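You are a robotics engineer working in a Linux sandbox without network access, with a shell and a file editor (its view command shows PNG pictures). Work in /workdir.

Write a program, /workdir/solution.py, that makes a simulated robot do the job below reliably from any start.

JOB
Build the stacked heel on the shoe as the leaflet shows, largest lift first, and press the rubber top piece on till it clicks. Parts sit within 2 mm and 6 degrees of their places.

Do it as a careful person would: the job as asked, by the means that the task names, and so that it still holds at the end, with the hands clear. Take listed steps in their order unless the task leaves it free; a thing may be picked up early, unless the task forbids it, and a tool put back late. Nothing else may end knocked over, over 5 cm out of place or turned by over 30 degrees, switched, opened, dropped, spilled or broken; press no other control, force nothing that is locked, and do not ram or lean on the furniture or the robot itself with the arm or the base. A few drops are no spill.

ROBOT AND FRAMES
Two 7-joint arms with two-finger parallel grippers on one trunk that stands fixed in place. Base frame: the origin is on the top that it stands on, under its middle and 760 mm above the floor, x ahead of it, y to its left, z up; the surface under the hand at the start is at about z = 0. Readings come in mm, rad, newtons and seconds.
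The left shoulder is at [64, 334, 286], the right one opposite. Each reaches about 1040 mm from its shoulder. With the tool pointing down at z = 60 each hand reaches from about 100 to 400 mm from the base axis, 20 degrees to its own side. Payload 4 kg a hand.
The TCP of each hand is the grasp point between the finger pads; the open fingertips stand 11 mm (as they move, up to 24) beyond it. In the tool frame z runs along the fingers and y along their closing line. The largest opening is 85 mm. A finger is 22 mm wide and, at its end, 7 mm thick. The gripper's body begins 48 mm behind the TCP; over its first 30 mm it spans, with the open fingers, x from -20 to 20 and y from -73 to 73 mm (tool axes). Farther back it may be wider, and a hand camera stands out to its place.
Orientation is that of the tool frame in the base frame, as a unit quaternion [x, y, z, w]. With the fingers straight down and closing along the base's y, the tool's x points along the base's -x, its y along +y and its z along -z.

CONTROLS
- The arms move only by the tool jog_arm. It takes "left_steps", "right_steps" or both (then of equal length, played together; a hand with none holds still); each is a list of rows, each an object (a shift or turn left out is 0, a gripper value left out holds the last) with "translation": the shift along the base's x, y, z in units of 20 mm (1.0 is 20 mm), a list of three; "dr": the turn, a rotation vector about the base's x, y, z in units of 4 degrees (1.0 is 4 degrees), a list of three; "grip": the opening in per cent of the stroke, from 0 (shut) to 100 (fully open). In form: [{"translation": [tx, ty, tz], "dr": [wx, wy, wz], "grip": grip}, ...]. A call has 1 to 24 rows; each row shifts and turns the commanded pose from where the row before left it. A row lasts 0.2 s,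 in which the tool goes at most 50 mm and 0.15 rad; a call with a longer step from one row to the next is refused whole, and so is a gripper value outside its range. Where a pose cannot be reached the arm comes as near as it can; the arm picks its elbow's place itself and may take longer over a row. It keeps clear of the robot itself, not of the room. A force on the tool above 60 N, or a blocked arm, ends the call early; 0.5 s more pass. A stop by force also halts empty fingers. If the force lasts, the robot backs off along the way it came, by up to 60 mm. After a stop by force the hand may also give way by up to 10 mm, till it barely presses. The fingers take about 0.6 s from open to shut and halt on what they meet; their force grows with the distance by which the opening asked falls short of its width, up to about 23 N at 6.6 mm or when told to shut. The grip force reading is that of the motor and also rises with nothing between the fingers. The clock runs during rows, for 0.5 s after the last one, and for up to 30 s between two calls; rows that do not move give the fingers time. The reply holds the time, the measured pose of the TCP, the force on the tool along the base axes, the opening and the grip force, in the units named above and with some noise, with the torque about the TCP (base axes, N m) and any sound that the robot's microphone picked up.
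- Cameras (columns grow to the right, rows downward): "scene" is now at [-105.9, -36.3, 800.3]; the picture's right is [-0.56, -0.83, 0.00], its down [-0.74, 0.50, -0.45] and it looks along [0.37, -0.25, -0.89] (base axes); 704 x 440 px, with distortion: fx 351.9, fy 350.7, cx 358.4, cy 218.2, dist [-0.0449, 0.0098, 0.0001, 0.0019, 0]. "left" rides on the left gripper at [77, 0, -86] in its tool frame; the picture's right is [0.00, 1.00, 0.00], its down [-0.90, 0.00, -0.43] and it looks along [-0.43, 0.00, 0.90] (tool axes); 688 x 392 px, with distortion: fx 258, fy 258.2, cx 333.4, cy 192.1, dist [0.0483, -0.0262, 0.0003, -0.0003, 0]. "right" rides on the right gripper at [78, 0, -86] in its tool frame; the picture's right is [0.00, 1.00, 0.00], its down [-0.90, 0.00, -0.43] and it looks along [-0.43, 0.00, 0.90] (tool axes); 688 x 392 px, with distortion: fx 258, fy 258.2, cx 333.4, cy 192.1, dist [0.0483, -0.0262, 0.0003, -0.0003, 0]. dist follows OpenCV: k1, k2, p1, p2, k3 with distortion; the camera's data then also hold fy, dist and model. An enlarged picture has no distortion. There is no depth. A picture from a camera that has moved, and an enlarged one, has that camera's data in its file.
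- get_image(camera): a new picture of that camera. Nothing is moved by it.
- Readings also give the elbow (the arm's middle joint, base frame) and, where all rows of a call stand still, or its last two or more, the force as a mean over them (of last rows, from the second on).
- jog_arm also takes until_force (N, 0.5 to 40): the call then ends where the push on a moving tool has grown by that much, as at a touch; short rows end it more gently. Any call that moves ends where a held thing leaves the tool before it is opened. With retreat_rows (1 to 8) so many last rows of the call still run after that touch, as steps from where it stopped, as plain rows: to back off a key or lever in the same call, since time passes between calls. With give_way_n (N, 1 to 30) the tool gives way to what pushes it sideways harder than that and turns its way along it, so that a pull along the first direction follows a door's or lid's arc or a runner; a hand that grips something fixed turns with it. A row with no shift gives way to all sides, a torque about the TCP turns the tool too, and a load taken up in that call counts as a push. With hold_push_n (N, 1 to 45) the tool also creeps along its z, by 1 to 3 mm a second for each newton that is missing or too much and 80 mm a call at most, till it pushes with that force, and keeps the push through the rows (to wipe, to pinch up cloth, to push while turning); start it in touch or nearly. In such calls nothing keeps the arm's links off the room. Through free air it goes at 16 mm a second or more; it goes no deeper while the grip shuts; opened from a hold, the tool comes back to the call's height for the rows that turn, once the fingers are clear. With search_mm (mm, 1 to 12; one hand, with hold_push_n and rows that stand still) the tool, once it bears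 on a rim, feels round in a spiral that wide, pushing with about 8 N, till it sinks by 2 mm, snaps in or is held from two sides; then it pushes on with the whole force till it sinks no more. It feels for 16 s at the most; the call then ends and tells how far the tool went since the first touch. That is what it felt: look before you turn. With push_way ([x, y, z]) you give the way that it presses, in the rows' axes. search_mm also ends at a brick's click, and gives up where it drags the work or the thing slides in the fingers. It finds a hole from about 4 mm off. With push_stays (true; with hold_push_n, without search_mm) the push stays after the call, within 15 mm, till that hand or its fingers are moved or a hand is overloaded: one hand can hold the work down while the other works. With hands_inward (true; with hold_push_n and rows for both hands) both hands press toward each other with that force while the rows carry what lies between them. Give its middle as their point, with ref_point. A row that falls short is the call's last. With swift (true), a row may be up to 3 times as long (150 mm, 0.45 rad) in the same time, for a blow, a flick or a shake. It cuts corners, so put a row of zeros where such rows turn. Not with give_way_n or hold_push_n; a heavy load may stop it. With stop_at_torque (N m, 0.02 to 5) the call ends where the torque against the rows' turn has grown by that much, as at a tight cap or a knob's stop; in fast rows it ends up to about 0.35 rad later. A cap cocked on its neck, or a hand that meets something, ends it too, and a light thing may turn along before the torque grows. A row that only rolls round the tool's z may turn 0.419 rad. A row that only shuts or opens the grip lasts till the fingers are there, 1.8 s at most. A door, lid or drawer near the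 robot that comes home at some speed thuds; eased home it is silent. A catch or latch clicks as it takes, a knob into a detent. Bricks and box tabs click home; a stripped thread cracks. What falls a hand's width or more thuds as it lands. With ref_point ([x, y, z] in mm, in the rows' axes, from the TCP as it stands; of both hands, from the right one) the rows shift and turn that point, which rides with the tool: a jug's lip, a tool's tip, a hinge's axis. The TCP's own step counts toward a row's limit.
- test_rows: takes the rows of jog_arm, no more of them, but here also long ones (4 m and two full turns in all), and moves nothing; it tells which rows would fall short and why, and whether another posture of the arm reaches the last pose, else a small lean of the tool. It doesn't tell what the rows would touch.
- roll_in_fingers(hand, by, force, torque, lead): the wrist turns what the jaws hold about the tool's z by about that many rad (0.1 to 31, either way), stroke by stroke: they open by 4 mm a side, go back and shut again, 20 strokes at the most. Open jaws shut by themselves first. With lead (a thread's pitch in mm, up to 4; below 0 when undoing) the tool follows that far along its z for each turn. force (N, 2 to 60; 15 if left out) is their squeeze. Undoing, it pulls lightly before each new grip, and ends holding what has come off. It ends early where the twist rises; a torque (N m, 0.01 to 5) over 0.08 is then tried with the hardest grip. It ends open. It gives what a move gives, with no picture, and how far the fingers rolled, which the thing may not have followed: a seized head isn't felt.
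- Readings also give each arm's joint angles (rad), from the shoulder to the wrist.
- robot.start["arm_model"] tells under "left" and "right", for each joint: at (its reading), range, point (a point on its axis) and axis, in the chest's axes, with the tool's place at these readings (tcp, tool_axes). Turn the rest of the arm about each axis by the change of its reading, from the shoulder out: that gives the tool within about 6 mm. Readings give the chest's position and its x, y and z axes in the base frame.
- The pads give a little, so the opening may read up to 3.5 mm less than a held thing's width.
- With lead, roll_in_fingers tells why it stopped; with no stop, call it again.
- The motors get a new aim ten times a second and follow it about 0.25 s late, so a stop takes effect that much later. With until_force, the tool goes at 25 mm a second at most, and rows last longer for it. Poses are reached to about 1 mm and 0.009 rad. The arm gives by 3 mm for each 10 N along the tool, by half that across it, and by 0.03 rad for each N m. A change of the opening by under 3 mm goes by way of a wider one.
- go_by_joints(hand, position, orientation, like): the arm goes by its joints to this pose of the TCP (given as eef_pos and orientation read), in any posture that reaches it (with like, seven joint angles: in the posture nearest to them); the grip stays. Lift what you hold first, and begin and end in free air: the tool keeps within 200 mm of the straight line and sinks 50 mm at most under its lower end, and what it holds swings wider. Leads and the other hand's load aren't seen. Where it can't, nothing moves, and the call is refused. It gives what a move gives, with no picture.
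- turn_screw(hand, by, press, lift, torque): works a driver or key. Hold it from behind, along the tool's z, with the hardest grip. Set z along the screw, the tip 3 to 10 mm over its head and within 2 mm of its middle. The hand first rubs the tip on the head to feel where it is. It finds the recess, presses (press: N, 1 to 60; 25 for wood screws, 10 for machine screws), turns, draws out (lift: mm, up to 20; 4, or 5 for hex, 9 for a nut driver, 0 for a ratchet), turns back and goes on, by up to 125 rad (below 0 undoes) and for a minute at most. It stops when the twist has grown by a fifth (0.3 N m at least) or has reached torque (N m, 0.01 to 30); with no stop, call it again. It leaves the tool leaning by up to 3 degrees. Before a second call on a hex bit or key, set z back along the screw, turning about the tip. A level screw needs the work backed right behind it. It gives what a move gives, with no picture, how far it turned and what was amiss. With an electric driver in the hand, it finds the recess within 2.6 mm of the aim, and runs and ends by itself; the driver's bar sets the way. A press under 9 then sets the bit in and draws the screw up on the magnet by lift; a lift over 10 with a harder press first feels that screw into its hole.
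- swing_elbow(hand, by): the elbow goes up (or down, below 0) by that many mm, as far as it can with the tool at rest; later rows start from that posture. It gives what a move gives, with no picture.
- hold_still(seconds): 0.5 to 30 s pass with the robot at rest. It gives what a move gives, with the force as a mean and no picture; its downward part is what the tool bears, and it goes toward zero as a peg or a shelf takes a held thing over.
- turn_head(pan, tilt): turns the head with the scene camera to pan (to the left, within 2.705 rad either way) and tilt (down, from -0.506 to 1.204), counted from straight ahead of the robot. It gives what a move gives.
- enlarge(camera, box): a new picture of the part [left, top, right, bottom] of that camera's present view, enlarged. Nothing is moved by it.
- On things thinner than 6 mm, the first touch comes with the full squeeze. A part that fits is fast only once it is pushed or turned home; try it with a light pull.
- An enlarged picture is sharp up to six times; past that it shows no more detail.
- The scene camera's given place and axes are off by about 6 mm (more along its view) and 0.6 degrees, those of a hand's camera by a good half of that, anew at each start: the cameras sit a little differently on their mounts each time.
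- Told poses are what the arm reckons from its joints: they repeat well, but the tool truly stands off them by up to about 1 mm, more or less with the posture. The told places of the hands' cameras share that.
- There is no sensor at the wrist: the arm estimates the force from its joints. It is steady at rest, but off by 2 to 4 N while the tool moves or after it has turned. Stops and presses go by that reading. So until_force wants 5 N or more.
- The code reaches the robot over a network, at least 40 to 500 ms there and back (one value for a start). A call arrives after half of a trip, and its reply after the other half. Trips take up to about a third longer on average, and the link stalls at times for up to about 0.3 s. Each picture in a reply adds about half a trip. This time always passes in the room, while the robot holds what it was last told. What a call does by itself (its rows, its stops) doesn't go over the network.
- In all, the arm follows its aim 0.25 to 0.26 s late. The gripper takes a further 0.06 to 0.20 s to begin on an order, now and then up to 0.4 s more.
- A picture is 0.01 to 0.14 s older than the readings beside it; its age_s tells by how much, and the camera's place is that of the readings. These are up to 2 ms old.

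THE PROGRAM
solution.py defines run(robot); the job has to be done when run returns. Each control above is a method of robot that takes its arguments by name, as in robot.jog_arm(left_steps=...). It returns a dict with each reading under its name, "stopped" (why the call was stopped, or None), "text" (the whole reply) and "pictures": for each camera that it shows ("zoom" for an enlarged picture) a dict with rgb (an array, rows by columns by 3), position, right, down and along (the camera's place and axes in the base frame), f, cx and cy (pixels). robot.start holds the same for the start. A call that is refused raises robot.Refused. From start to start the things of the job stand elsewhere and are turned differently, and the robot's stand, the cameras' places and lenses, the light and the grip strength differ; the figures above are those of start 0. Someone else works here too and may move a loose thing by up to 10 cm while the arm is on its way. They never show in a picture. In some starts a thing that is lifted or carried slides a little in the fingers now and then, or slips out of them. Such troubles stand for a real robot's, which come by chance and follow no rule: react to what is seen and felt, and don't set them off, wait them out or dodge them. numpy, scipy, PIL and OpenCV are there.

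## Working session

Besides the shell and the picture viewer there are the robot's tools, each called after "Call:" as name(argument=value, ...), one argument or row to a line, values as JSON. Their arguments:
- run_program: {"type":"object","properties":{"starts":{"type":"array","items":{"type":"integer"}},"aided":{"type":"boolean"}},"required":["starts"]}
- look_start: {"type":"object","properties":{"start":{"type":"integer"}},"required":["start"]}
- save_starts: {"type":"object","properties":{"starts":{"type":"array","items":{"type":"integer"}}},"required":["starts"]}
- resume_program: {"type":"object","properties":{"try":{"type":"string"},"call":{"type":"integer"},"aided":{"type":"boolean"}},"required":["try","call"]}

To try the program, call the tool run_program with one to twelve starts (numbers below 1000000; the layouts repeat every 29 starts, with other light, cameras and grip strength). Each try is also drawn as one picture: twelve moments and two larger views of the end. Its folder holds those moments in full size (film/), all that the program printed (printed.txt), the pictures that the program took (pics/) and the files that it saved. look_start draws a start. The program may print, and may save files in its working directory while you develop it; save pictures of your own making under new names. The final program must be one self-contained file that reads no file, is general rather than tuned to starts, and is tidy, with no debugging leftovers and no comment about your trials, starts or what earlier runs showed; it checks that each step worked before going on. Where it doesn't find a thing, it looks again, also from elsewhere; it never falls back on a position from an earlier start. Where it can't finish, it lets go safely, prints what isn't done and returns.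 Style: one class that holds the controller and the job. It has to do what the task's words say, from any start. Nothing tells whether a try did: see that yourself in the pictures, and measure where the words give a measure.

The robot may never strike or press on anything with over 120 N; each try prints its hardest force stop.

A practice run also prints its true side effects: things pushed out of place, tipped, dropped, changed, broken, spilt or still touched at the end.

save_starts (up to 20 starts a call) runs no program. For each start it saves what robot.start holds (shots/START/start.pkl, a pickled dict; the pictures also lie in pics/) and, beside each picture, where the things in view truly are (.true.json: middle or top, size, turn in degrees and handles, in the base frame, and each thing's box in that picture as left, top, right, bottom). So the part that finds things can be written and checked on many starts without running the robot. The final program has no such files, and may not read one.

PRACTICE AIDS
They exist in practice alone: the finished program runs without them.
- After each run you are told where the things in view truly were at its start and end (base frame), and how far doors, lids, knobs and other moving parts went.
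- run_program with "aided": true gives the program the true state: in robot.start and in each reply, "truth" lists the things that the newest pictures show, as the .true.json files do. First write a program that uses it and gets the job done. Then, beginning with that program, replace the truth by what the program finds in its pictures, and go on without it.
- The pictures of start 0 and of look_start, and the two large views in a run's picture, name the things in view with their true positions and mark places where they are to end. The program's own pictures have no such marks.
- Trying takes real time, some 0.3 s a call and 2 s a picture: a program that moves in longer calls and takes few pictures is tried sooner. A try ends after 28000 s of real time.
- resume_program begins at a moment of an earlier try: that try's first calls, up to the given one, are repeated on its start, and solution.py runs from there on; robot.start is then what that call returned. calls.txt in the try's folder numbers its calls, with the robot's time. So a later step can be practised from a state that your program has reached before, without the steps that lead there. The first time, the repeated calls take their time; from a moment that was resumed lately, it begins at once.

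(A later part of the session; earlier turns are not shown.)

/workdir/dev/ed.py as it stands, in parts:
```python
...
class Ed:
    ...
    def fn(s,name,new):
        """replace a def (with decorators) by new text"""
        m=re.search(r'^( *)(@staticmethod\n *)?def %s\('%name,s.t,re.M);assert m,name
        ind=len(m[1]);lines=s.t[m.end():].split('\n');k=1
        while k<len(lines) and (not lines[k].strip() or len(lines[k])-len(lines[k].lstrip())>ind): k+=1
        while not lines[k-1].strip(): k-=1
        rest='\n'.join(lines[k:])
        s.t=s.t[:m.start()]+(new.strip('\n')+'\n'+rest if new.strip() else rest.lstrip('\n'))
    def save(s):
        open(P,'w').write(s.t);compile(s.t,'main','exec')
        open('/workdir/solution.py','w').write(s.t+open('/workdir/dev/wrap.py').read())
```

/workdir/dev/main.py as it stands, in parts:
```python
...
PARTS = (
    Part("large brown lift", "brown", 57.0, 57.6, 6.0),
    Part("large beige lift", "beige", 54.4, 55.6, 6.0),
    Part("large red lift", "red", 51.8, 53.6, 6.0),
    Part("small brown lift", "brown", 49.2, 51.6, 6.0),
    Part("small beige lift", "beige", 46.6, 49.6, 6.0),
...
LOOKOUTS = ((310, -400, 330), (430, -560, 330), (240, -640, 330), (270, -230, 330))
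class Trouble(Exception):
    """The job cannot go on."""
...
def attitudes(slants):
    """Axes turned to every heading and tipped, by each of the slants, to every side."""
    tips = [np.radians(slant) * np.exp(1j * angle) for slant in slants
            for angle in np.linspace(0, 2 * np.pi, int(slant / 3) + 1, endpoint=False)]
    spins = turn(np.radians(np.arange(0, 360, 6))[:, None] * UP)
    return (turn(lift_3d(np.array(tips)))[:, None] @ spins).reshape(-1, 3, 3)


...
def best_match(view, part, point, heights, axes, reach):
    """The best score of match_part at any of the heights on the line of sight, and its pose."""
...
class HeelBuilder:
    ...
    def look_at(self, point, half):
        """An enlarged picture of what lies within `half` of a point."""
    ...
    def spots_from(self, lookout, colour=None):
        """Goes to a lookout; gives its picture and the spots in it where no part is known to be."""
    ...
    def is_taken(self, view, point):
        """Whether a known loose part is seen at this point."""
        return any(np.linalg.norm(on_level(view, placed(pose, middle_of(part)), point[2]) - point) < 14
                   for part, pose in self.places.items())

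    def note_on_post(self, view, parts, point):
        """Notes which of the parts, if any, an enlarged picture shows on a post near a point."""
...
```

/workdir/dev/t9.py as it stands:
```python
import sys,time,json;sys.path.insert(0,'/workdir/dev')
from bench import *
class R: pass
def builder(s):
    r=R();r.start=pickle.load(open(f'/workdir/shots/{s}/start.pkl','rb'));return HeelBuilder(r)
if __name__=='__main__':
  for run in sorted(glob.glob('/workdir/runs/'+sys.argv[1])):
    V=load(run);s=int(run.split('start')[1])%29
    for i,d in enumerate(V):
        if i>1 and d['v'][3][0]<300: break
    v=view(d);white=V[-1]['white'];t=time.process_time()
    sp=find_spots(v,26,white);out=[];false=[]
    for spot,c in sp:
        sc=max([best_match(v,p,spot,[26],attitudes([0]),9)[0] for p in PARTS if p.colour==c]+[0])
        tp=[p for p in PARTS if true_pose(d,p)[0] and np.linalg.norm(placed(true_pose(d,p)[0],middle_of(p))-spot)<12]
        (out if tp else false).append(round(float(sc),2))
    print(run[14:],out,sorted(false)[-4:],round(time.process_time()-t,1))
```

```bash
cd /workdir && sed -n 420,800p dev/main.py
```

```text
    image = cv2.GaussianBlur(view.rgb, (0, 0), 1.0)
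    inside, colours, outside = (sample(image, pixels[:, None] + across[:, None] * (offsets + side)[:, None])
                                for side in (-0.8, 0, 0.8))
    change = np.linalg.norm(gaussian_filter1d(np.sqrt(colours + 10), 2.5, axis=1, order=1), axis=2)
    change /= (offsets[1] - offsets[0]) * scale
    crest = (change / (maximum_filter(change, (1, 21)) + 1e-6)) ** 2
    merit = crest * change ** 2 / (change ** 2 + 0.15 ** 2) * weigh(inside, outside)
    return slope, change, merit * in_picture(view, pixels)[:, None]


def fit_outline(views, model, spread, reaches, weigh):
    """Moves a model's outline onto the pictures' edges; gives its values and the share that fits.

    model(values) gives points, outward normals and tangents; spread is how far each value may be
    from 0; weigh(inside, outside) tells from the colours beside an edge whether it can be the one.
    """
    values, random, step = np.zeros(len(spread)), np.random.default_rng(0), 0.05
    prior = np.diag((0.4 / np.array(spread, float)) ** 2)
    for reach in reaches:
        count = int(reach / step)
        offsets = np.arange(-count, count + 1) * step
        profiles = [edge_profiles(view, model, values, offsets, weigh) for view in views]
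        slope, change, merit = (np.vstack(rows) for rows in zip(*profiles))

        each = np.arange(len(slope))
        drawn = random.integers(len(slope), size=(800, len(values) + 1))
        a, b = slope[drawn], offsets[merit.argmax(1)][drawn]
        trials = np.linalg.solve(a.transpose(0, 2, 1) @ a + prior,
                                 (np.einsum("nij,ni->nj", a, b) - prior @ values)[..., None])[..., 0]
        trials[0] = 0
        hits = np.clip(np.rint(trials @ slope.T / step).astype(int) + count, 0, 2 * count)
        move = trials[merit[each, hits].sum(1).argmax()]
        for _ in range(6):
            hit = (change * (np.abs(offsets - (slope @ move)[:, None]) < 0.6)).argmax(1)
            miss = offsets[hit] - slope @ move
            weighted = slope.T * merit[each, hit] * np.maximum(1 - (miss / 0.6) ** 2, 0) ** 2
            move = np.linalg.solve(weighted @ slope + prior, weighted @ offsets[hit] - prior @ values)
        values = values + move
    return values, np.mean((np.abs(miss) < 0.4) & (merit[each, hit] > 0.15))


def fit_part(views, part, guess, spread, reach, shown=None):
    """A part's exact pose near a guess, and the share of its outline that fits.

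    spread is in the part's axes: three shifts in mm and three turns in degrees. Blur makes dark
    things look smaller, so the outline may also shrink or swell a little. Where a sliver of the
    part's flank shows, its lower edge is the plainer one.
    """
    points, normals = outline(part, 1.0)
    if shown is not None:
        points, normals = points[shown(points)], normals[shown(points)]
    colour = face_colour(views[0], part, guess)
    if len(views) == 1:
        eye = placed(invert(guess), views[0].place)
        flank = ((eye - points) * normals).sum(1) * part.thick / eye[2]
        points[(flank > 0) & (flank < 1.5), 2] = -part.thick

    def pose_at(values):
        return compose(guess, (values[:3], turn(np.radians(values[3:6]))))

    def model(values):
        pose = pose_at(values)
        return placed(pose, points + values[6] * normals), normals @ pose[1].T, np.cross(UP, normals) @ pose[1].T

    def own_colour(inside, _outside):
        return likeness(inside, colour, 0.09, 0.25)

    swell = 0.2 if spread[2] < 1 or len(views) > 1 else 0.02
    values, share = fit_outline(views, model, (*spread, swell), (reach, reach / 2, 1.2), own_colour)
    return pose_at(values), share * (abs(values[6]) < 0.8)


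# ---------------------------------------------------------------- the robot and its job

class HeelBuilder:
    def __init__(self, robot):
        self.robot = robot
        self.state = robot.start
        self.aim = self.tool()       # the pose that the arm was last told
        self.seen = self.aim         # the tool's pose in the last picture
        self.told_mounts = {}        # the camera's told pose in the tool frame, once a reading
        self.mount = None            # the camera's measured pose in the tool frame
        self.lens = self.view_of(robot.start["pictures"]["right"])
        self.white = None            # the table's colour
        self.heel = None
        self.places = {}             # the pose at which each loose part was last seen
        self.posts = {}              # the pose that each part had on its post
        self.colours = {}
        self.loose = list(PARTS)     # the first of them is the one being worked on
        self.grasp = None            # how the fingers hold it
        self.taken_at = None         # the tool's pose when they took it
        self.failed = []             # the sides and leans of the grasps that have failed on it

        model = robot.start["arm_model"]["right"]
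        chest = np.array(robot.start["chest position"]), np.array(robot.start["chest axes"]).T
        self.joint_zero, self.joint_range = np.array(model["at"]), np.array(model["range"])
        self.joint_points = np.array(model["point"]) @ chest[1].T + chest[0]
        self.joint_axes = np.array(model["axis"]) @ chest[1].T
        self.tool_zero = compose(chest, (np.array(model["tcp"]), np.array(model["tool_axes"]).T))

    # ------------------------------------------------------------ moving

    def tool(self, hand="right"):
        return (np.array(self.state[hand + "_eef_pos"], float),
                Rotation.from_quat(self.state[hand + "_orientation"]).as_matrix())

    @staticmethod
    def rows_through(poses, step, swing=0.12):
        rows = []
        for start, end in zip(poses, poses[1:]):
            shift, twist = end[0] - start[0], turn_between(start[1], end[1])
            count = int(max(np.linalg.norm(shift) / step, np.linalg.norm(twist) / swing)) + 1
            rows += [{"translation": (shift / count / 20).tolist(),
                      "dr": (np.degrees(twist) / count / 4).tolist()}] * count
        return rows

    def move(self, *poses, step=35.0, **limits):
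        """Goes straight through the poses; tells whether the hand came to the last one."""
        rows = self.rows_through((self.aim,) + poses, step)
        for first in range(0, len(rows), 24):
            self.state = self.robot.jog_arm(right_steps=rows[first:first + 24], **limits)
            if self.state["stopped"]:
                break
        return self.arrived(poses[-1])

    def arrived(self, goal):
        """Keeps track of the arm's aim, which is the goal unless the hand was stopped or fell short."""
        place, axes = self.tool()
        off = max(np.linalg.norm(place - goal[0]), 120 * np.linalg.norm(turn_between(goal[1], axes)))
        there = not self.state["stopped"] and off < 4 + 0.4 * np.linalg.norm(self.state["right_contact_force"])
        self.aim = goal if there else (place, axes)
        return there

    def travel(self, *poses, step=35.0):
        if not self.move(*poses, step=step):
            raise Retry(f"the hand fell short ({self.state['stopped'] or 'out of reach'})")

    def rise(self, height=TRAVEL_HEIGHT):
        if self.aim[0][2] < height - 1:
            self.move(at_height(self.aim, height))

    def swing_to(self, pose, joints=None):
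        """Takes the empty hand, well above the work, to a pose in a chosen posture."""
        if joints is None:
            joints = self.posture_for([pose])[1]
        if joints is None:
            raise Retry("a pose is out of reach")
        self.rise()
        try:
            self.state = self.robot.go_by_joints(
                hand="right", position=pose[0].tolist(), like=joints.tolist(),
                orientation=Rotation.from_matrix(pose[1]).as_quat().tolist())
        except self.robot.Refused as refusal:
            raise Retry(f"no way to a pose ({refusal})")
        if not self.state["stopped"]:
            self.state = self.robot.hold_still(seconds=0.5)
        if not self.arrived(pose):
            raise Retry(f"the hand fell short ({self.state['stopped']})")

    def grip(self, opening):
        percent = float(np.clip(100 * opening / STROKE, 0, 100))
        self.state = self.robot.jog_arm(right_steps=[{"grip": percent}])

    def holds(self):
        return (self.grasp is not None and abs(self.state["right_width"] - self.grasp.width) < 3.5
                and self.state["right_grip_force"] > 5)

    def carry(self, *poses, step=30.0):
        there = self.move(*poses, step=step)
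        if not self.holds():
            raise Retry("it slipped out of the fingers")
        if not there:
            raise Retry("the hand fell short")

    def park_left_hand(self):
        start = self.tool("left")
        rows = self.rows_through([start, shifted(start, [-15, 0, 25]), (np.array(LEFT_REST), start[1])], 40)
        self.state = self.robot.jog_arm(left_steps=rows[:24])

    # ------------------------------------------------------------ planning

    def arm_at(self, joints):
        """The tool's pose at these joint angles, and each joint's point and axis."""
        link, points, axes = (np.zeros(3), np.eye(3)), [], []
        turns = turn(self.joint_axes * (joints - self.joint_zero)[:, None])
        for point, axis, bend in zip(self.joint_points, self.joint_axes, turns):
            points.append(link[0] + link[1] @ point)
            axes.append(link[1] @ axis)
            link = compose(link, (point - bend @ point, bend))
        return compose(link, self.tool_zero), np.array(points), np.array(axes)

    def wrist_from_shoulder(self, pose):
        wrist = (self.joint_points[5] - self.tool_zero[0]) @ self.tool_zero[1]
        return pose[0] + pose[1] @ wrist - self.joint_points[1]

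    def solve_arm(self, pose, seed):
        """Joint angles near the seed, clear of their ends and with the elbow high, or None."""
        upright = np.array([0, 0, 3.0, 0, 0, 0, 0])

        def miss(joints):
            place, axes = self.arm_at(joints)[0]
            return np.r_[place - pose[0], 300 * turn_between(pose[1], axes), upright @ joints]

        def slope(joints):
            (place, _), points, axes = self.arm_at(joints)
            return np.vstack([np.cross(axes, place - points).T, 300 * axes.T, upright])

        margin = np.array([0.1, 0.1, 0.1, 0.04, 0.1, 0.06, 0.12])
        low, high = self.joint_range[:, 0] + margin, self.joint_range[:, 1] - margin
        fit = least_squares(miss, np.clip(seed, low + 0.01, high - 0.01), slope, (low, high), max_nfev=40)
        return fit.x if np.linalg.norm(fit.fun[:6]) < 1.5 else None

    def posture_for(self, poses):
        """The least swing of the elbow that takes the arm through the poses, and its first posture.

        The wrist's roll ends just where the camera faces the shoulder, so both its sides are tried.
        """
        wrist = self.wrist_from_shoulder(poses[0])
        heading = np.arctan2(wrist[1], wrist[0])
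        roll = (yaw_of(poses[0][1]) - heading) % (2 * np.pi)
        best = np.inf, None
        for seed_roll in (roll, roll - 2 * np.pi):
            if abs(seed_roll) > 4.4:
                continue
            chain = [np.array([heading, 0.6, 0, 1.9, 0, 1.1, seed_roll])]
            for pose in poses:
                chain.append(self.solve_arm(pose, chain[-1]))
                if chain[-1] is None:
                    break
            else:
                swing = max(abs(joints[2]) for joints in chain)
                swing += 0.03 * abs(chain[1][6] - self.state["right_joint angles"][6])
                if swing < best[0]:
                    best = swing, chain[1]
        return best

    def stack(self):
        return sum(part.thick for part in PARTS if part not in self.loose)

    def seat(self):
        """The place of the part that is next."""
        return shifted(self.heel, (self.stack() + self.loose[0].thick - PIN_LENGTH) * UP)

    def obstacles(self):
        """Boxes round the table, the boards, the shoe, the arm's foot and the other loose parts."""
        boxes = [((np.zeros(3), np.eye(3)), [-2000, -2000, -100], [2000, 2000, 0]),
                 (self.heel, [-36, -30, -200], [25, 30, self.stack() - PIN_LENGTH]),
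                 (self.heel, [-12, -2, -200], [12, 2, 0])]
        boxes += [(self.heel, [rear[0], min(rear[2], front[2]), -200],
                   [front[0], max(rear[1], front[1]), (rear[3] + front[3]) / 2 - PIN_LENGTH])
                  for rear, front in zip(SOLE[6:], SOLE[7:])]
        boxes += [((self.joint_points[0], turn(angle * UP)), [-48, -20, -200], [48, 20, 200])
                  for angle in np.radians([0, 45, 90, 135])]
        for part, pose in self.posts.items():
            foot = at_height((placed(pose, middle_of(part)), pose[1]), 0)
            boxes += [(foot, [-37, -45, -100], [37, 45, BOARD]), (foot, [-12, -12, -100], [15, 12, POST])]
        boxes += [(pose, [BREAST - part.length, -part.width / 2, -part.thick], [BREAST, part.width / 2, 0])
                  for part, pose in self.places.items() if part != self.loose[0]]
        return boxes

    def grasps(self, part, pose):
        """The grasps that leave the hand room at a loose part, each with its cost."""
        boxes, options = self.obstacles(), []
        deep = part.thick + (1 if part == TOP_PIECE else min(6, PIN_LENGTH - self.stack() - 8))
        for side in (0, -90, 90, 180):
            for lean in range(-20, 80, 5):
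                choices = []
                for depth, extra in ((deep, 0), (part.thick + 1, 0.4), (part.thick - 1, 0.9)):
                    grasp = make_grasp(part, side, lean, depth)
                    take = compose(pose, grasp.held)
                    if take[1][2, 2] > -0.55 or not self.within_span(take):
                        continue
                    hull = np.vstack([hand_points(grasp.width + SLACK), hand_points(grasp.width)])
                    tips, body = (gap_to_boxes(placed(take, hull[which]), boxes)
                                  for which in (hull[:, 2] > -15, hull[:, 2] <= -15))
                    if tips > -6 and body > 3:
                        cost = extra + 0.8 * max(0.9 - tips, 0) + max(14 - body, 0) / 4
                        choices.append((cost + abs(lean - (25 if depth > part.thick else 15)) / 20, grasp))
                if choices:
                    cost, grasp = min(choices, key=lambda choice: choice[0])
                    options.append((cost + 1.2 * (side % 180 > 0) + 0.4 * self.failed.count((side, lean)), grasp))
        return options

    def within_span(self, pose, least=250):
        return least < np.linalg.norm(self.wrist_from_shoulder(pose)) < 720

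    def low_way(self, grasp, start, end):
        """Poses that carry a part no higher than it needs to clear all things, so that it cannot fall far."""
        rim = outline(self.loose[0], 8.0)[0] - self.loose[0].thick * UP
        hull = np.vstack([hand_points(grasp.width), placed(invert(grasp.held), np.vstack([rim, rim * [0.5, 0.5, 1]]))])
        boxes, twist = self.obstacles(), turn_between(start[1], end[1])
        count = int(max(np.linalg.norm((end[0] - start[0])[:2]) / 25, np.linalg.norm(twist) / 0.2)) + 2
        way, height = [], start[0][2] + 20
        for share in np.linspace(0, 1, count)[:-1]:
            pose = at_height((start[0] + share * (end[0] - start[0]), turn(share * twist) @ start[1]), height)
            for _ in range(60):
                if way and np.linalg.norm(self.wrist_from_shoulder(pose)) < 256:
                    pose = shifted(pose, self.wrist_from_shoulder(pose) * [0.02, 0.02, 0])
                elif gap_to_boxes(placed(pose, hull), boxes) < 13 and pose[0][2] < 190:
                    pose = shifted(pose, 6 * UP)
                else:
                    break
            if way and pose[0][2] > height:
                way.append(at_height(way[-1], pose[0][2]))
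            way.append(pose)
            height = pose[0][2]
        height = max(height, end[0][2])
        return way + [at_height(way[-1], height), at_height(end, height), end]

    def beside_pins(self, grasp):
        """Where the camera sees the pins past the held part."""
        aside = turn(np.radians(grasp.side) * UP) @ [45 if grasp.side % 180 else 58, 0, 24]
        return compose(self.heel, shifted(grasp.held, aside))

    def pressing_pose(self, axes):
        """The shut fingers' lowest edge on the middle of the top piece, once that is home."""
        return self.seat()[0] - axes @ [-PAD_HALF * (axes[2, 0] > 0.04), 0, fingertip(0)], axes

    def plans(self, part):
        """Ways to take a part to the heel, best first; then ways to lay it on a free post, better turned.

        Each is the grasp, the goal if that is a post, the poses passed and the posture to begin in.
        """
        pose, grasps = self.places[part], self.grasps(part, self.places[part])
        posts = [placed(post, middle_of(owner)) + (part.thick - owner.thick) * UP for owner, post in self.posts.items()
                 if all(np.linalg.norm(post[0] - other[0]) > 75 for key, other in self.places.items() if key != part)]
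        posts.sort(key=lambda post: np.linalg.norm(post - pose[0]))
        headings = [self.heel[1] @ turn(np.radians(angle) * UP) for angle in (0, 30, -30, 60, -60, 90, -90)]
        for goal in [None] + [(post - axes @ middle_of(part), axes) for axes in headings for post in posts[:3]]:
            options = []
            for cost, grasp in grasps:
                take, put = compose(pose, grasp.held), compose(goal or self.seat(), grasp.held)
                if self.within_span(put) and 0 <= grasp.lean <= 55:
                    options.append((cost + 0.6 * (not all(self.within_span(p, 262) for p in (take, put))), grasp))
            found = []
            for cost, grasp in sorted(options, key=lambda option: option[0])[:12]:
                if len(found) >= 3 and cost > min(plan[0] for plan in found):
                    break
                take, put = compose(pose, grasp.held), compose(goal or self.seat(), grasp.held)
                way = self.low_way(grasp, take, shifted(put, 20 * UP) if goal else self.beside_pins(grasp))
                poses = [at_height(take, TRAVEL_HEIGHT), take, *way[2::len(way) // 5 + 1], put]
                if part == TOP_PIECE and not goal:
                    poses.append(self.pressing_pose(put[1]))
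                swing, joints = self.posture_for(poses)
                if swing < 1.5:
                    found.append((cost + swing, grasp, goal, poses, joints))
            yield from (plan[1:] for plan in sorted(found, key=lambda plan: plan[0]))

    def in_reach(self, *poses):
        rows = self.rows_through((self.aim,) + poses, 1000, 1.5)
        return "every row is in reach" in self.robot.test_rows(right_steps=rows)["text"]

    # ------------------------------------------------------------ looking

    def view_of(self, picture):
        axes = Rotation.from_matrix(np.array([picture[key] for key in ("right", "down", "along")]).T)
        told = np.array(picture["position"], float), axes.as_matrix()
        self.told_mounts[self.state["time_s"]] = compose(invert(self.tool()), told)
        self.seen = compose(told, invert(self.told_mount()))
        return View(np.asarray(picture["rgb"], np.float32), *self.camera_at(self.seen),
                    np.array([picture["f"], picture.get("fy", picture["f"])]),
                    np.array([picture["cx"], picture["cy"]]), picture.get("dist", np.zeros(5)))

    def told_mount(self):
        places, axes = zip(*self.told_mounts.values())
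        return np.mean(places, 0), Rotation.from_matrix(np.array(axes)).mean().as_matrix()

    def camera_at(self, tool):
        return compose(tool, self.mount or self.told_mount())

    def look(self):
        return self.view_of(self.robot.get_image(camera="right")["pictures"]["right"])

    def look_at(self, point, half):
        """An enlarged picture of what lies within `half` of a point."""
        place, axes = self.camera_at(self.tool())
        around = point + half * np.array([[1, 0, 0], [-1, 0, 0], [0, 1, 0], [0, -1, 0]])
        pixels = project(self.lens._replace(place=place, axes=axes), around)
        size = np.array(self.lens.rgb.shape[1::-1])
        reach = np.clip(np.ptp(pixels, axis=0) / 2, 33, size / 2)
        middle = np.clip(pixels.mean(0), reach, size - reach)
```

```bash
cd /workdir && sed -n 800,1120p dev/main.py; cat dev/wrap.py; cat dev/ed.py; cat dev/lg
```

```text
        middle = np.clip(pixels.mean(0), reach, size - reach)
        box = np.r_[np.ceil(middle - reach), np.floor(middle + reach)].tolist()
        return self.view_of(self.robot.enlarge(camera="right", box=box)["pictures"]["zoom"])

    def calibrate_camera(self):
        """Finds how the camera really sits from where it sees the open fingertips."""
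        points, normals, tangents = finger_outline(self.state["right_width"])
        view = self.look_at(self.tool()[0], 58)._replace(place=np.zeros(3), axes=np.eye(3))
        told = self.told_mount()

        def mount_at(values):
            return compose(told, (values[:3], turn(np.radians(values[3]) * UP)))

        def model(values):
            place, axes = mount_at(values)
            return (points - place) @ axes, normals @ axes, tangents @ axes

        def darker(inside, outside):
            return np.clip(3 * (1 - inside.sum(2) / (outside.sum(2) + 1)), 0, 1)

        values, share = fit_outline([view], model, (12, 12, 12, 1), (12, 5, 1), darker)
        if share > 0.8:
            self.mount = mount_at(values)

    def spots_from(self, lookout, colour=None):
        """Goes to a lookout; gives its picture and the spots in it where no part is known to be."""
        try:
            self.swing_to((np.array(lookout, float), tool_axes(0, VIEW_LEAN)))
        except Retry:
            return None, []
        if self.mount is None:
            self.calibrate_camera()
        if self.mount is None:
            return None, []
        view = self.look()
        if self.white is None:
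            self.white = np.median(view.rgb[:view.rgb.shape[0] // 2].reshape(-1, 3), 0)
        if self.heel is None:
            self.heel = find_heel(view, self.white)
        return view, find_spots(view, POST + PARTS[0].thick, self.white, colour)

    def is_taken(self, view, point):
        """Whether a known loose part is seen at this point."""
        return any(np.linalg.norm(on_level(view, placed(pose, middle_of(part)), point[2]) - point) < 14
                   for part, pose in self.places.items())

    def note_on_post(self, view, parts, point):
        """Notes which of the parts, if any, an enlarged picture shows on a post near a point."""
        fits = []
        for part in parts:
            _, rough = best_match(view, part, point, [POST + part.thick], attitudes([0]), 12)
            fits.append((part, *fit_part([view], part, rough, LYING, 4)))
        part, pose, share = max(fits, key=lambda fit: fit[2])
        colour = face_colour(view, part, pose)
        if share > 0.68 and name_colour(colour, self.white) == part.colour:
            self.places[part] = pose
            self.posts.setdefault(part, pose)
            self.colours.setdefault(part, colour)

    def survey(self):
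        """Looks over the table, from one place after another, for the shoe and the parts on their posts."""
        for lookout in LOOKOUTS:
            view, spots = self.spots_from(lookout)
            for spot, colour in spots:
                parts = [part for part in PARTS if part.colour == colour and part not in self.places]
                if not self.is_taken(view, spot) and any(
                        best_match(view, part, spot, [spot[2]], attitudes([0]), 9)[0] > 0.5 for part in parts):
                    self.note_on_post(self.look_at(spot, 55), parts, spot)
            if self.heel is not None and len(self.places) == len(PARTS):
                return
        if self.heel is None:
            raise Trouble("the shoe was not found" if self.mount else "the camera could not be checked")

    def inspect(self, part, point):
        """Looks from two sides at what may be the part, however it lies, and notes it if it is."""
        views = []
        for aside in (-45, 45):
            pose = np.array([point[0] + 30, point[1] + aside, TRAVEL_HEIGHT]), tool_axes(0, VIEW_LEAN)
            if views and self.in_reach(pose):
                self.travel(pose)
            else:
                self.swing_to(pose)
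            views.append(self.look_at(point, 62))
        pose, share = pose_from_two(views, part, point)
        if share > 0.62 and name_colour(face_colour(views[0], part, pose), self.white) == part.colour:
            self.places[part] = pose

    def search(self, part):
        """Finds a part that has fallen or has been moved."""
        near = self.aim[0]
        for lookout in sorted(LOOKOUTS, key=lambda place: np.linalg.norm(place - near)):
            view, spots = self.spots_from(lookout, self.colours.get(part))
            matches = []
            for spot, colour in spots:
                if colour == part.colour and not self.is_taken(view, spot):
                    score, pose = best_match(view, part, spot, (15, 55, 95), attitudes(SLANTS), 9)
                    matches.append((score, placed(pose, middle_of(part))))
            matches.sort(key=lambda match: -match[0])
            points = [point for i, (score, point) in enumerate(matches) if score > 0.55 and all(
                np.linalg.norm(on_level(view, other, point[2]) - point) > 20 for _, other in matches[:i])]
            for point in points[:4]:
                score, pose = best_match(self.look_at(point, 55), part, point, range(5, 130, 20), attitudes(SLANTS), 12)
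                if score > 0.7:
                    self.inspect(part, placed(pose, middle_of(part)))
                if part in self.places:
                    return
        raise Trouble(f"the {part.name} is not to be seen")

    def over_heel(self, height):
        """A pose from which the camera looks down on the heel, with the TCP that far over the pins."""
        return compose(self.heel, (np.array([35.0, 0, height]), tool_axes(0, VIEW_LEAN)))

    def measure_heel(self):
        self.swing_to(self.over_heel(100))
        for aside in (0, 25, -25):
            self.travel(shifted(self.over_heel(45), aside * self.heel[1][:, 1]))
            heel = find_pins(self.look_at(self.heel[0], 24), self.heel, 9)
            if heel is not None:
                self.heel = heel
                return
        raise Trouble("the pins were not found")

    def measure_hold(self, part):
        """Measures anew how the part lies in the fingers; gives its pose in the heel's frame."""
        held = self.grasp.held
        view = self.look_at(compose(self.tool(), invert(held))[0], 44)

        def clear_of_pads(points):
            local = np.abs(placed(invert(held), points))
            return (local[:, 1] < self.grasp.width / 2 - 2) | (local[:, 0] > 15)

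        closing = np.abs(held[1][:, 1])
        spread = np.r_[8 - 7 * closing, 0.3 + 2 * closing + UP]
        guess = compose(self.seen, invert(held))
        pose, share = fit_part([view], part, guess, spread, 10, clear_of_pads)
        if share < 0.5:
            raise Retry("it is not seen in the fingers")
        self.grasp = self.grasp._replace(held=compose(invert(pose), self.seen))
        return compose(invert(self.heel), pose)

    def is_seated(self, part):
        """Whether a picture from above shows the part on the pins."""
        seat = shifted(self.seat(), CATCH * (part == TOP_PIECE) * UP)
        view = self.look_at(seat[0], 42)
        pose, share = fit_part([view], part, seat, LYING, 4)
        return (share > 0.6 and self.at_seat(pose) and name_colour(face_colour(view, part, pose), self.white) == part.colour
                and (part == TOP_PIECE or find_pins(view, self.heel, 4) is not None))

    def at_seat(self, pose):
        place, axes = compose(invert(self.seat()), pose)
        return np.linalg.norm(place[:2]) < 2.5 and -3 < place[2] < 4.5 and np.linalg.norm(turn_between(np.eye(3), axes)) < 0.1

    # ------------------------------------------------------------ the steps of the job

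    def approach(self, part):
        """Brings the open fingers over the part, in a posture that also reaches its goal."""
        for grasp, goal, poses, joints in self.plans(part):
            try:
                self.swing_to(poses[0], joints)
            except Retry:
                continue
            if self.in_reach(*poses[1:]):
                return grasp, goal
        raise Trouble(f"no grasp reaches the {part.name}")

    def look_again(self, part, half):
        """Measures a loose part once more, as it may have been moved meanwhile."""
        before = self.places.pop(part)
        view = self.look_at(before[0], half)
        _, rough = best_match(view, part, placed(before, middle_of(part)),
                              [placed(before, middle_of(part))[2]], before[1][None], 9)
        pose, share = fit_part([view], part, rough, LYING, 4)
        if share < 0.55:
            raise Retry("it is no longer where it was")
        self.places[part] = pose

    def pick(self, part, grasp):
        self.look_again(part, 55)
        self.grip(grasp.width + SLACK)
        self.travel(shifted(compose(self.places[part], grasp.held), 35 * UP))
        self.look_again(part, 45)
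        take = compose(self.places.pop(part), grasp.held)
        self.failed.append(grasp[:2])
        if not self.move(shifted(take, 20 * UP), take, step=5, until_force=8):
            if self.aim[0][2] > take[0][2] + 2:
                raise Retry("the fingers met something beside it")
            self.travel(shifted(self.aim, 0.5 * UP))
        self.grip(0)
        self.grasp, self.taken_at = grasp, self.aim
        if not self.holds():
            raise Retry("the fingers did not close on it")

    def let_go(self):
        self.grip(self.grasp.width + SLACK)
        self.grasp = None
        self.move(at_height(self.aim, max(self.heel[0][2] + 45, self.aim[0][2])), step=25)
        self.grip(STROKE)

    def lay_down(self, put):
        self.carry(*self.low_way(self.grasp, self.aim, shifted(put, 20 * UP)))
        self.move(put, step=4, until_force=8)
        self.let_go()

    def line_up(self, part):
        """Brings the held part's holes just over the pins; gives the gap that is left."""
        for attempt in range(7):
            place, axes = self.measure_hold(part)
            miss, twist = (part.thick + 3) * UP - place, turn_between(axes, np.eye(3))
            if np.linalg.norm(miss * [1, 1, 0.25]) + 10 * abs(twist[2]) < 0.5 + 0.12 * attempt:
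                return place[2] - part.thick
            # The slant is only roughly seen and the holes are wide, so a small one is left as it is.
            twist[:2] *= np.linalg.norm(twist[:2]) > 0.05
            pivot, spin = placed(self.heel, place), turn(self.heel[1] @ twist)
            self.carry((pivot + self.heel[1] @ miss + spin @ (self.aim[0] - pivot), spin @ self.aim[1]), step=6)
        raise Retry("it does not lie still in the fingers")

    def free_depth(self, part):
        """How far the held part can go down the pins before it or a fingertip meets the stack."""
        tips = placed(self.grasp.held, pad_points(self.grasp.width))[:, 2].min()
        return PIN_LENGTH - self.stack() - max(-tips - part.thick + 0.5, CATCH * (part == TOP_PIECE), 0)

    def thread(self, part):
        """Takes the held part to the heel and lowers it along the pins."""
        self.carry(*self.low_way(self.grasp, self.aim, self.beside_pins(self.grasp)))
        pins = find_pins(self.look_at(self.heel[0], 18), self.heel, 3)
        self.heel = pins or self.heel
        self.carry(compose(shifted(self.heel, (part.thick + 14) * UP), self.grasp.held), step=20)
        for _ in range(4):
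            gap = self.line_up(part)
            above, depth = self.aim, self.free_depth(part)
            if depth < 2:
                raise Retry("it has slid too deep into the fingers")
            free = self.move(shifted(above, -(gap + min(depth + 0.5, 7)) * UP), step=1.5, until_force=9)
            if not self.holds():
                raise Retry("it slipped out of the fingers")
            place, _ = self.measure_hold(part)
            if np.linalg.norm(place[:2]) < (1.8 if free else 1.1) and place[2] < part.thick + free - 1:
                rest = place[2] - part.thick + self.free_depth(part)
                if rest > 1.5:
                    self.move(shifted(self.aim, -rest * UP), step=4, until_force=12)
                return
            self.carry(shifted(above, 6 * UP), step=6)
        raise Retry("it does not go onto the pins")

    def clear_hand(self):
        """After a mishap, puts back what the fingers hold and takes them up out of the way."""
        if self.holds():
            try:
                self.lay_down(self.taken_at)
            except Retry:
                if self.holds():
                    self.move(at_height(self.aim, 20), step=5, until_force=8)
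        if self.grasp is not None:
            self.let_go()
        self.rise()
        self.grip(STROKE)

    def set_on(self, part):
        """Gets a part onto the pins, from wherever it is or falls."""
        self.failed = []
        for _ in range(8):
            try:
                if part not in self.places:
                    self.search(part)
                    if self.at_seat(self.places[part]):
                        del self.places[part]
                        return
                grasp, post = self.approach(part)
                self.pick(part, grasp)
                if post:
                    self.lay_down(compose(post, grasp.held))
                    self.places[part] = post
                    continue
                self.thread(part)
                self.let_go()
                if self.is_seated(part):
                    return
                raise Retry("it is not seen on the pins")
            except Retry as reason:
                print(f"Trying again with the {part.name}: {reason}.")
                self.clear_hand()
        raise Trouble(f"the {part.name} could not be set on")

    def press_top_piece(self):
        """Presses with the shut fingers, harder each time, till the top piece has clicked home."""
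        home = self.pressing_pose(self.aim[1])
        self.grip(0)
        self.travel(shifted(home, 25 * UP), shifted(home, 8 * UP))
        for depth in (6, 9, 12, 15, 17):
            self.move(shifted(home, -depth * UP), step=1.0)
            if "snap" in self.state["text"] or "click" in self.state["text"] or self.state["stopped"]:
                break
        proud = self.tool()[0][2] - home[0][2]
        self.move(shifted(home, 25 * UP), step=8)
        self.grip(STROKE)
        return proud < CATCH / 2 and self.is_seated(TOP_PIECE)

    def build(self):
        self.park_left_hand()
        self.survey()
        self.measure_heel()
        for part in PARTS:
            self.set_on(part)
            if part == TOP_PIECE and not self.press_top_piece():
                raise Trouble("the top piece did not click home")
            self.loose.remove(part)

    def run(self):
        try:
            self.build()
            print("The heel is built.")
        except (Trouble, Retry, self.robot.Refused) as reason:
            print(f"Not done: {', '.join(part.name for part in self.loose)} ({reason}).")
        self.clear_hand()


def run(robot):
    HeelBuilder(robot).run()


# ---- development wrapper
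import pickle, time, traceback
_LOG=[];_V=[];_CUR={}
def _f(x):
    if isinstance(x,View): return 'view%d'%next((i for i,v in enumerate(_V) if v['id']==id(x.rgb)),-1)
    if isinstance(x,Part): return x.name
    if isinstance(x,Grasp): return str(tuple(x[:2]))+_f(x.held[0])
    if isinstance(x,tuple) and len(x)==2 and getattr(x[1],'shape',0)==(3,3):
        return '<%s %s>'%(np.round(x[0],1).tolist(),np.round(Rotation.from_matrix(x[1]).as_euler('xyz',degrees=True),1).tolist())
    if isinstance(x,(tuple,list)): return '('+', '.join(map(_f,x[:12]))+')'
    if isinstance(x,dict): return '{'+', '.join(_f(k)+': '+_f(v) for k,v in x.items())+'}'
    if isinstance(x,np.ndarray): return str(np.round(x.astype(float),2).tolist())
    if isinstance(x,(float,np.floating)): return '%.2f'%x
    if callable(x): return 'fn'
    return str(x)
def _wrap(fn,name,skip=0,args=True):
    def g(*a,**k):
        try: r=fn(*a,**k)
        except Exception as e:
            _LOG.append('%s raised %r'%(name,e)); raise
        _LOG.append('%s%s -> %s'%(name,_f(a[skip:]) if args else '',_f([p[0] for p in r]) if name=='plan_grasps' else _f(r))); return r
    return g
for _n in ('fit_part','find_pins','find_heel','pose_from_two'): globals()[_n]=_wrap(globals()[_n],_n)
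for _n in ('calibrate_camera','search','inspect','is_seated','lay_down','approach','look_again','measure_hold','thread','check_seat','set_on','in_reach','press_top_piece','push','pick','put_down','turn_over','settle','rescue'):
    if hasattr(HeelBuilder,_n): setattr(HeelBuilder,_n,_wrap(getattr(HeelBuilder,_n),_n,1))
_vo=HeelBuilder.view_of
_KEEP=[]
def _view_of(s,p,*a,**k):
    v=_vo(s,p,*a,**k);_KEEP.append(v.rgb);_V.append(dict(id=id(v.rgb),v=(v.rgb.astype(np.uint8),)+tuple(v[1:]),tool=s.tool(),width=s.state['right_width'],truth=_CUR.get('truth'),white=getattr(s,'white',None),heel=getattr(s,'heel',None)));return v
HeelBuilder.view_of=_view_of
class _Robot:
    def __init__(s,r): s.r=r;s.start=r.start;s.Refused=r.Refused;s.n=0;s.T={}
    def __getattr__(s,name):
        def g(**k):
            s.n+=1
            try: r=getattr(s.r,name)(**k)
            except Exception as e:
                _LOG.append('  #%d %s REFUSED %s'%(s.n,name,e)); raise
            t='  #%d %s %s'%(s.n,name,{a:b for a,b in k.items() if a in('until_force','hold_push_n')} or '')
            if 'time_s' in r:
                t+=' t=%s p=%s F=%s w=%s/%s q=%s'%(r['time_s'],r['right_eef_pos'],r['right_contact_force'],r['right_width'],r['right_grip_force'],np.round(r['right_joint angles'],1).tolist())
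                t+=' '.join(' | '+l for l in r['text'].split('\n') if not l.startswith(('left','right_e','right_o','right_c','right_f','right_w','right_g','right_j','right_m','right j','chest','head','time')))
            if name=='test_rows': t+=r['text']
            if r.get('stopped'): t+=' STOPPED '+str(r['stopped'])
            if r.get('pictures'): t+=' view%d'%len(_V)
            if r.get('truth'):
                _CUR['truth']=r['truth']
                for th in r['truth']:
                    if 'heel' in th['name'] or 'rubber' in th['name']:
                        v=(th['centre'],th['yaw'],th['tilt'])
                        if s.T.get(th['name'],v)!=v: t+='\n      TRUE %s %s'%(th['name'],v)
                        s.T[th['name']]=v
            _LOG.append(t);return r
        return g
def run(robot):
    t=time.time();b=HeelBuilder(_Robot(robot))
    try: b.run()
    except Exception: print(traceback.format_exc()[-600:])
    _LOG.append('mount_error %s real %.0f cpu %.0f'%(_f(b.mount),time.time()-t,time.process_time()))
    open('log.txt','w').write('\n'.join(_LOG)+'\n');pickle.dump(_V,open('views.pkl','wb'))
import re
P='/workdir/dev/main.py'
class Ed:
    def __init__(s): s.t=open(P).read()
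    def rep(s,a,b,n=1):
        assert s.t.count(a)>=1,('missing',a)
        assert n==0 or s.t.count(a)==n,('count',s.t.count(a),a)
        s.t=s.t.replace(a,b)
    def fn(s,name,new):
        """replace a def (with decorators) by new text"""
        m=re.search(r'^( *)(@staticmethod\n *)?def %s\('%name,s.t,re.M);assert m,name
        ind=len(m[1]);lines=s.t[m.end():].split('\n');k=1
        while k<len(lines) and (not lines[k].strip() or len(lines[k])-len(lines[k].lstrip())>ind): k+=1
        while not lines[k-1].strip(): k-=1
        rest='\n'.join(lines[k:])
        s.t=s.t[:m.start()]+(new.strip('\n')+'\n'+rest if new.strip() else rest.lstrip('\n'))
    def save(s):
        open(P,'w').write(s.t);compile(s.t,'main','exec')
        open('/workdir/solution.py','w').write(s.t+open('/workdir/dev/wrap.py').read())
#!/bin/bash
# lg run start-pattern nlines
f=$(ls -d /workdir/runs/$1 | head -1)/log.txt
sed -e 's/ q=\[[^]]*\]//' $f | grep -v -E "^  #.*enlarge|^find_shapes|^in_reach|test_rows every" | awk -v P="$2" '$0~P{p=1} p' | head -${3:-50} | cut -c1-${4:-240}
```

```bash
cd /workdir/dev && cat > e.py <<'EOF'
from ed import Ed
e=Ed()
e.fn('survey','''
    def survey(self):
        """Looks over the table, from one place after another, for the shoe and the parts on their posts."""
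        for lookout in LOOKOUTS:
            view, spots = self.spots_from(lookout)
            scores = [max([best_match(view, part, spot, [spot[2]], attitudes([0]), 9)[0]
                           for part in PARTS if part.colour == colour], default=0) for spot, colour in spots]
            for index in np.argsort(scores)[::-1]:
                spot, colour = spots[index]
                parts = [part for part in PARTS if part.colour == colour and part not in self.places]
                if parts and scores[index] > 0.6 and not self.is_taken(view, spot):
                    self.note_on_post(self.look_at(spot, 55), parts, spot)
            if self.heel is not None and len(self.places) == len(PARTS):
                return
        if self.heel is None:
            raise Trouble("the shoe was not found" if self.mount else "the camera could not be checked")
''')
e.save()
EOF
python e.py; cat t10.py | head -50
```

```text
import sys,time,json;sys.path.insert(0,'/workdir/dev')
from t9 import *
def things(s):
    T={}
    for f in glob.glob(f'/workdir/shots/{s}/**/*.true.json',recursive=True):
        d=json.load(open(f))
        for t in (d if isinstance(d,list) else d['things']):
            if t['name']=='leaflet' and t['centre'][1]>300: continue
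            T[t['name'].replace(' heel','')]=t
    return T
def setup(s):
    b=builder(s);T=things(s);d={'truth':list(T.values())}
    b.heel=np.array([*json.load(open('/workdir/dev/heels.json'))[str(s)],120.]),np.eye(3)
    for p in PARTS:
        q=true_pose(d,p)[0]
        if q is not None: b.places[p]=b.posts[p]=at_height(q,20+p.thick)
    return b,T
def leaflet_gap(T,pts):
    t=T['leaflet'];ax=turn(np.radians(t['yaw']+90)*UP);l=(pts-[*t['centre'][:2],0])@ax
    n=np.array([-265,0,193])/328.
    d=np.maximum.reduce([(l-[-96.5,0,0])@n,np.abs(l[:,1])-210,l[:,2]-265,-96.5-l[:,0]]);return d.min()
if __name__=='__main__':
  for s in (map(int,sys.argv[1:]) if sys.argv[1:] else range(29)):
    b,T=setup(s);out=[];t=time.process_time()
    for p in PARTS:
        if p in b.places:
            pl=next(b.plans(p),None)
            if pl is None: out.append('NONE')
            else:
                g,goal,poses,j=pl
                lg=min(leaflet_gap(T,placed(q,hand_points(85))) for q in poses+b.low_way(g,poses[1],b.beside_pins(g)))
                out.append('%d/%d%s%s'%(g.side,g.lean,'R' if goal else '','(L%d)'%lg if lg<40 else ''))
            del b.places[p]
        else: out.append('?')
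        b.loose.remove(p)
    print(s,b.heel[0][:2],*out,round(time.process_time()-t,1))
```

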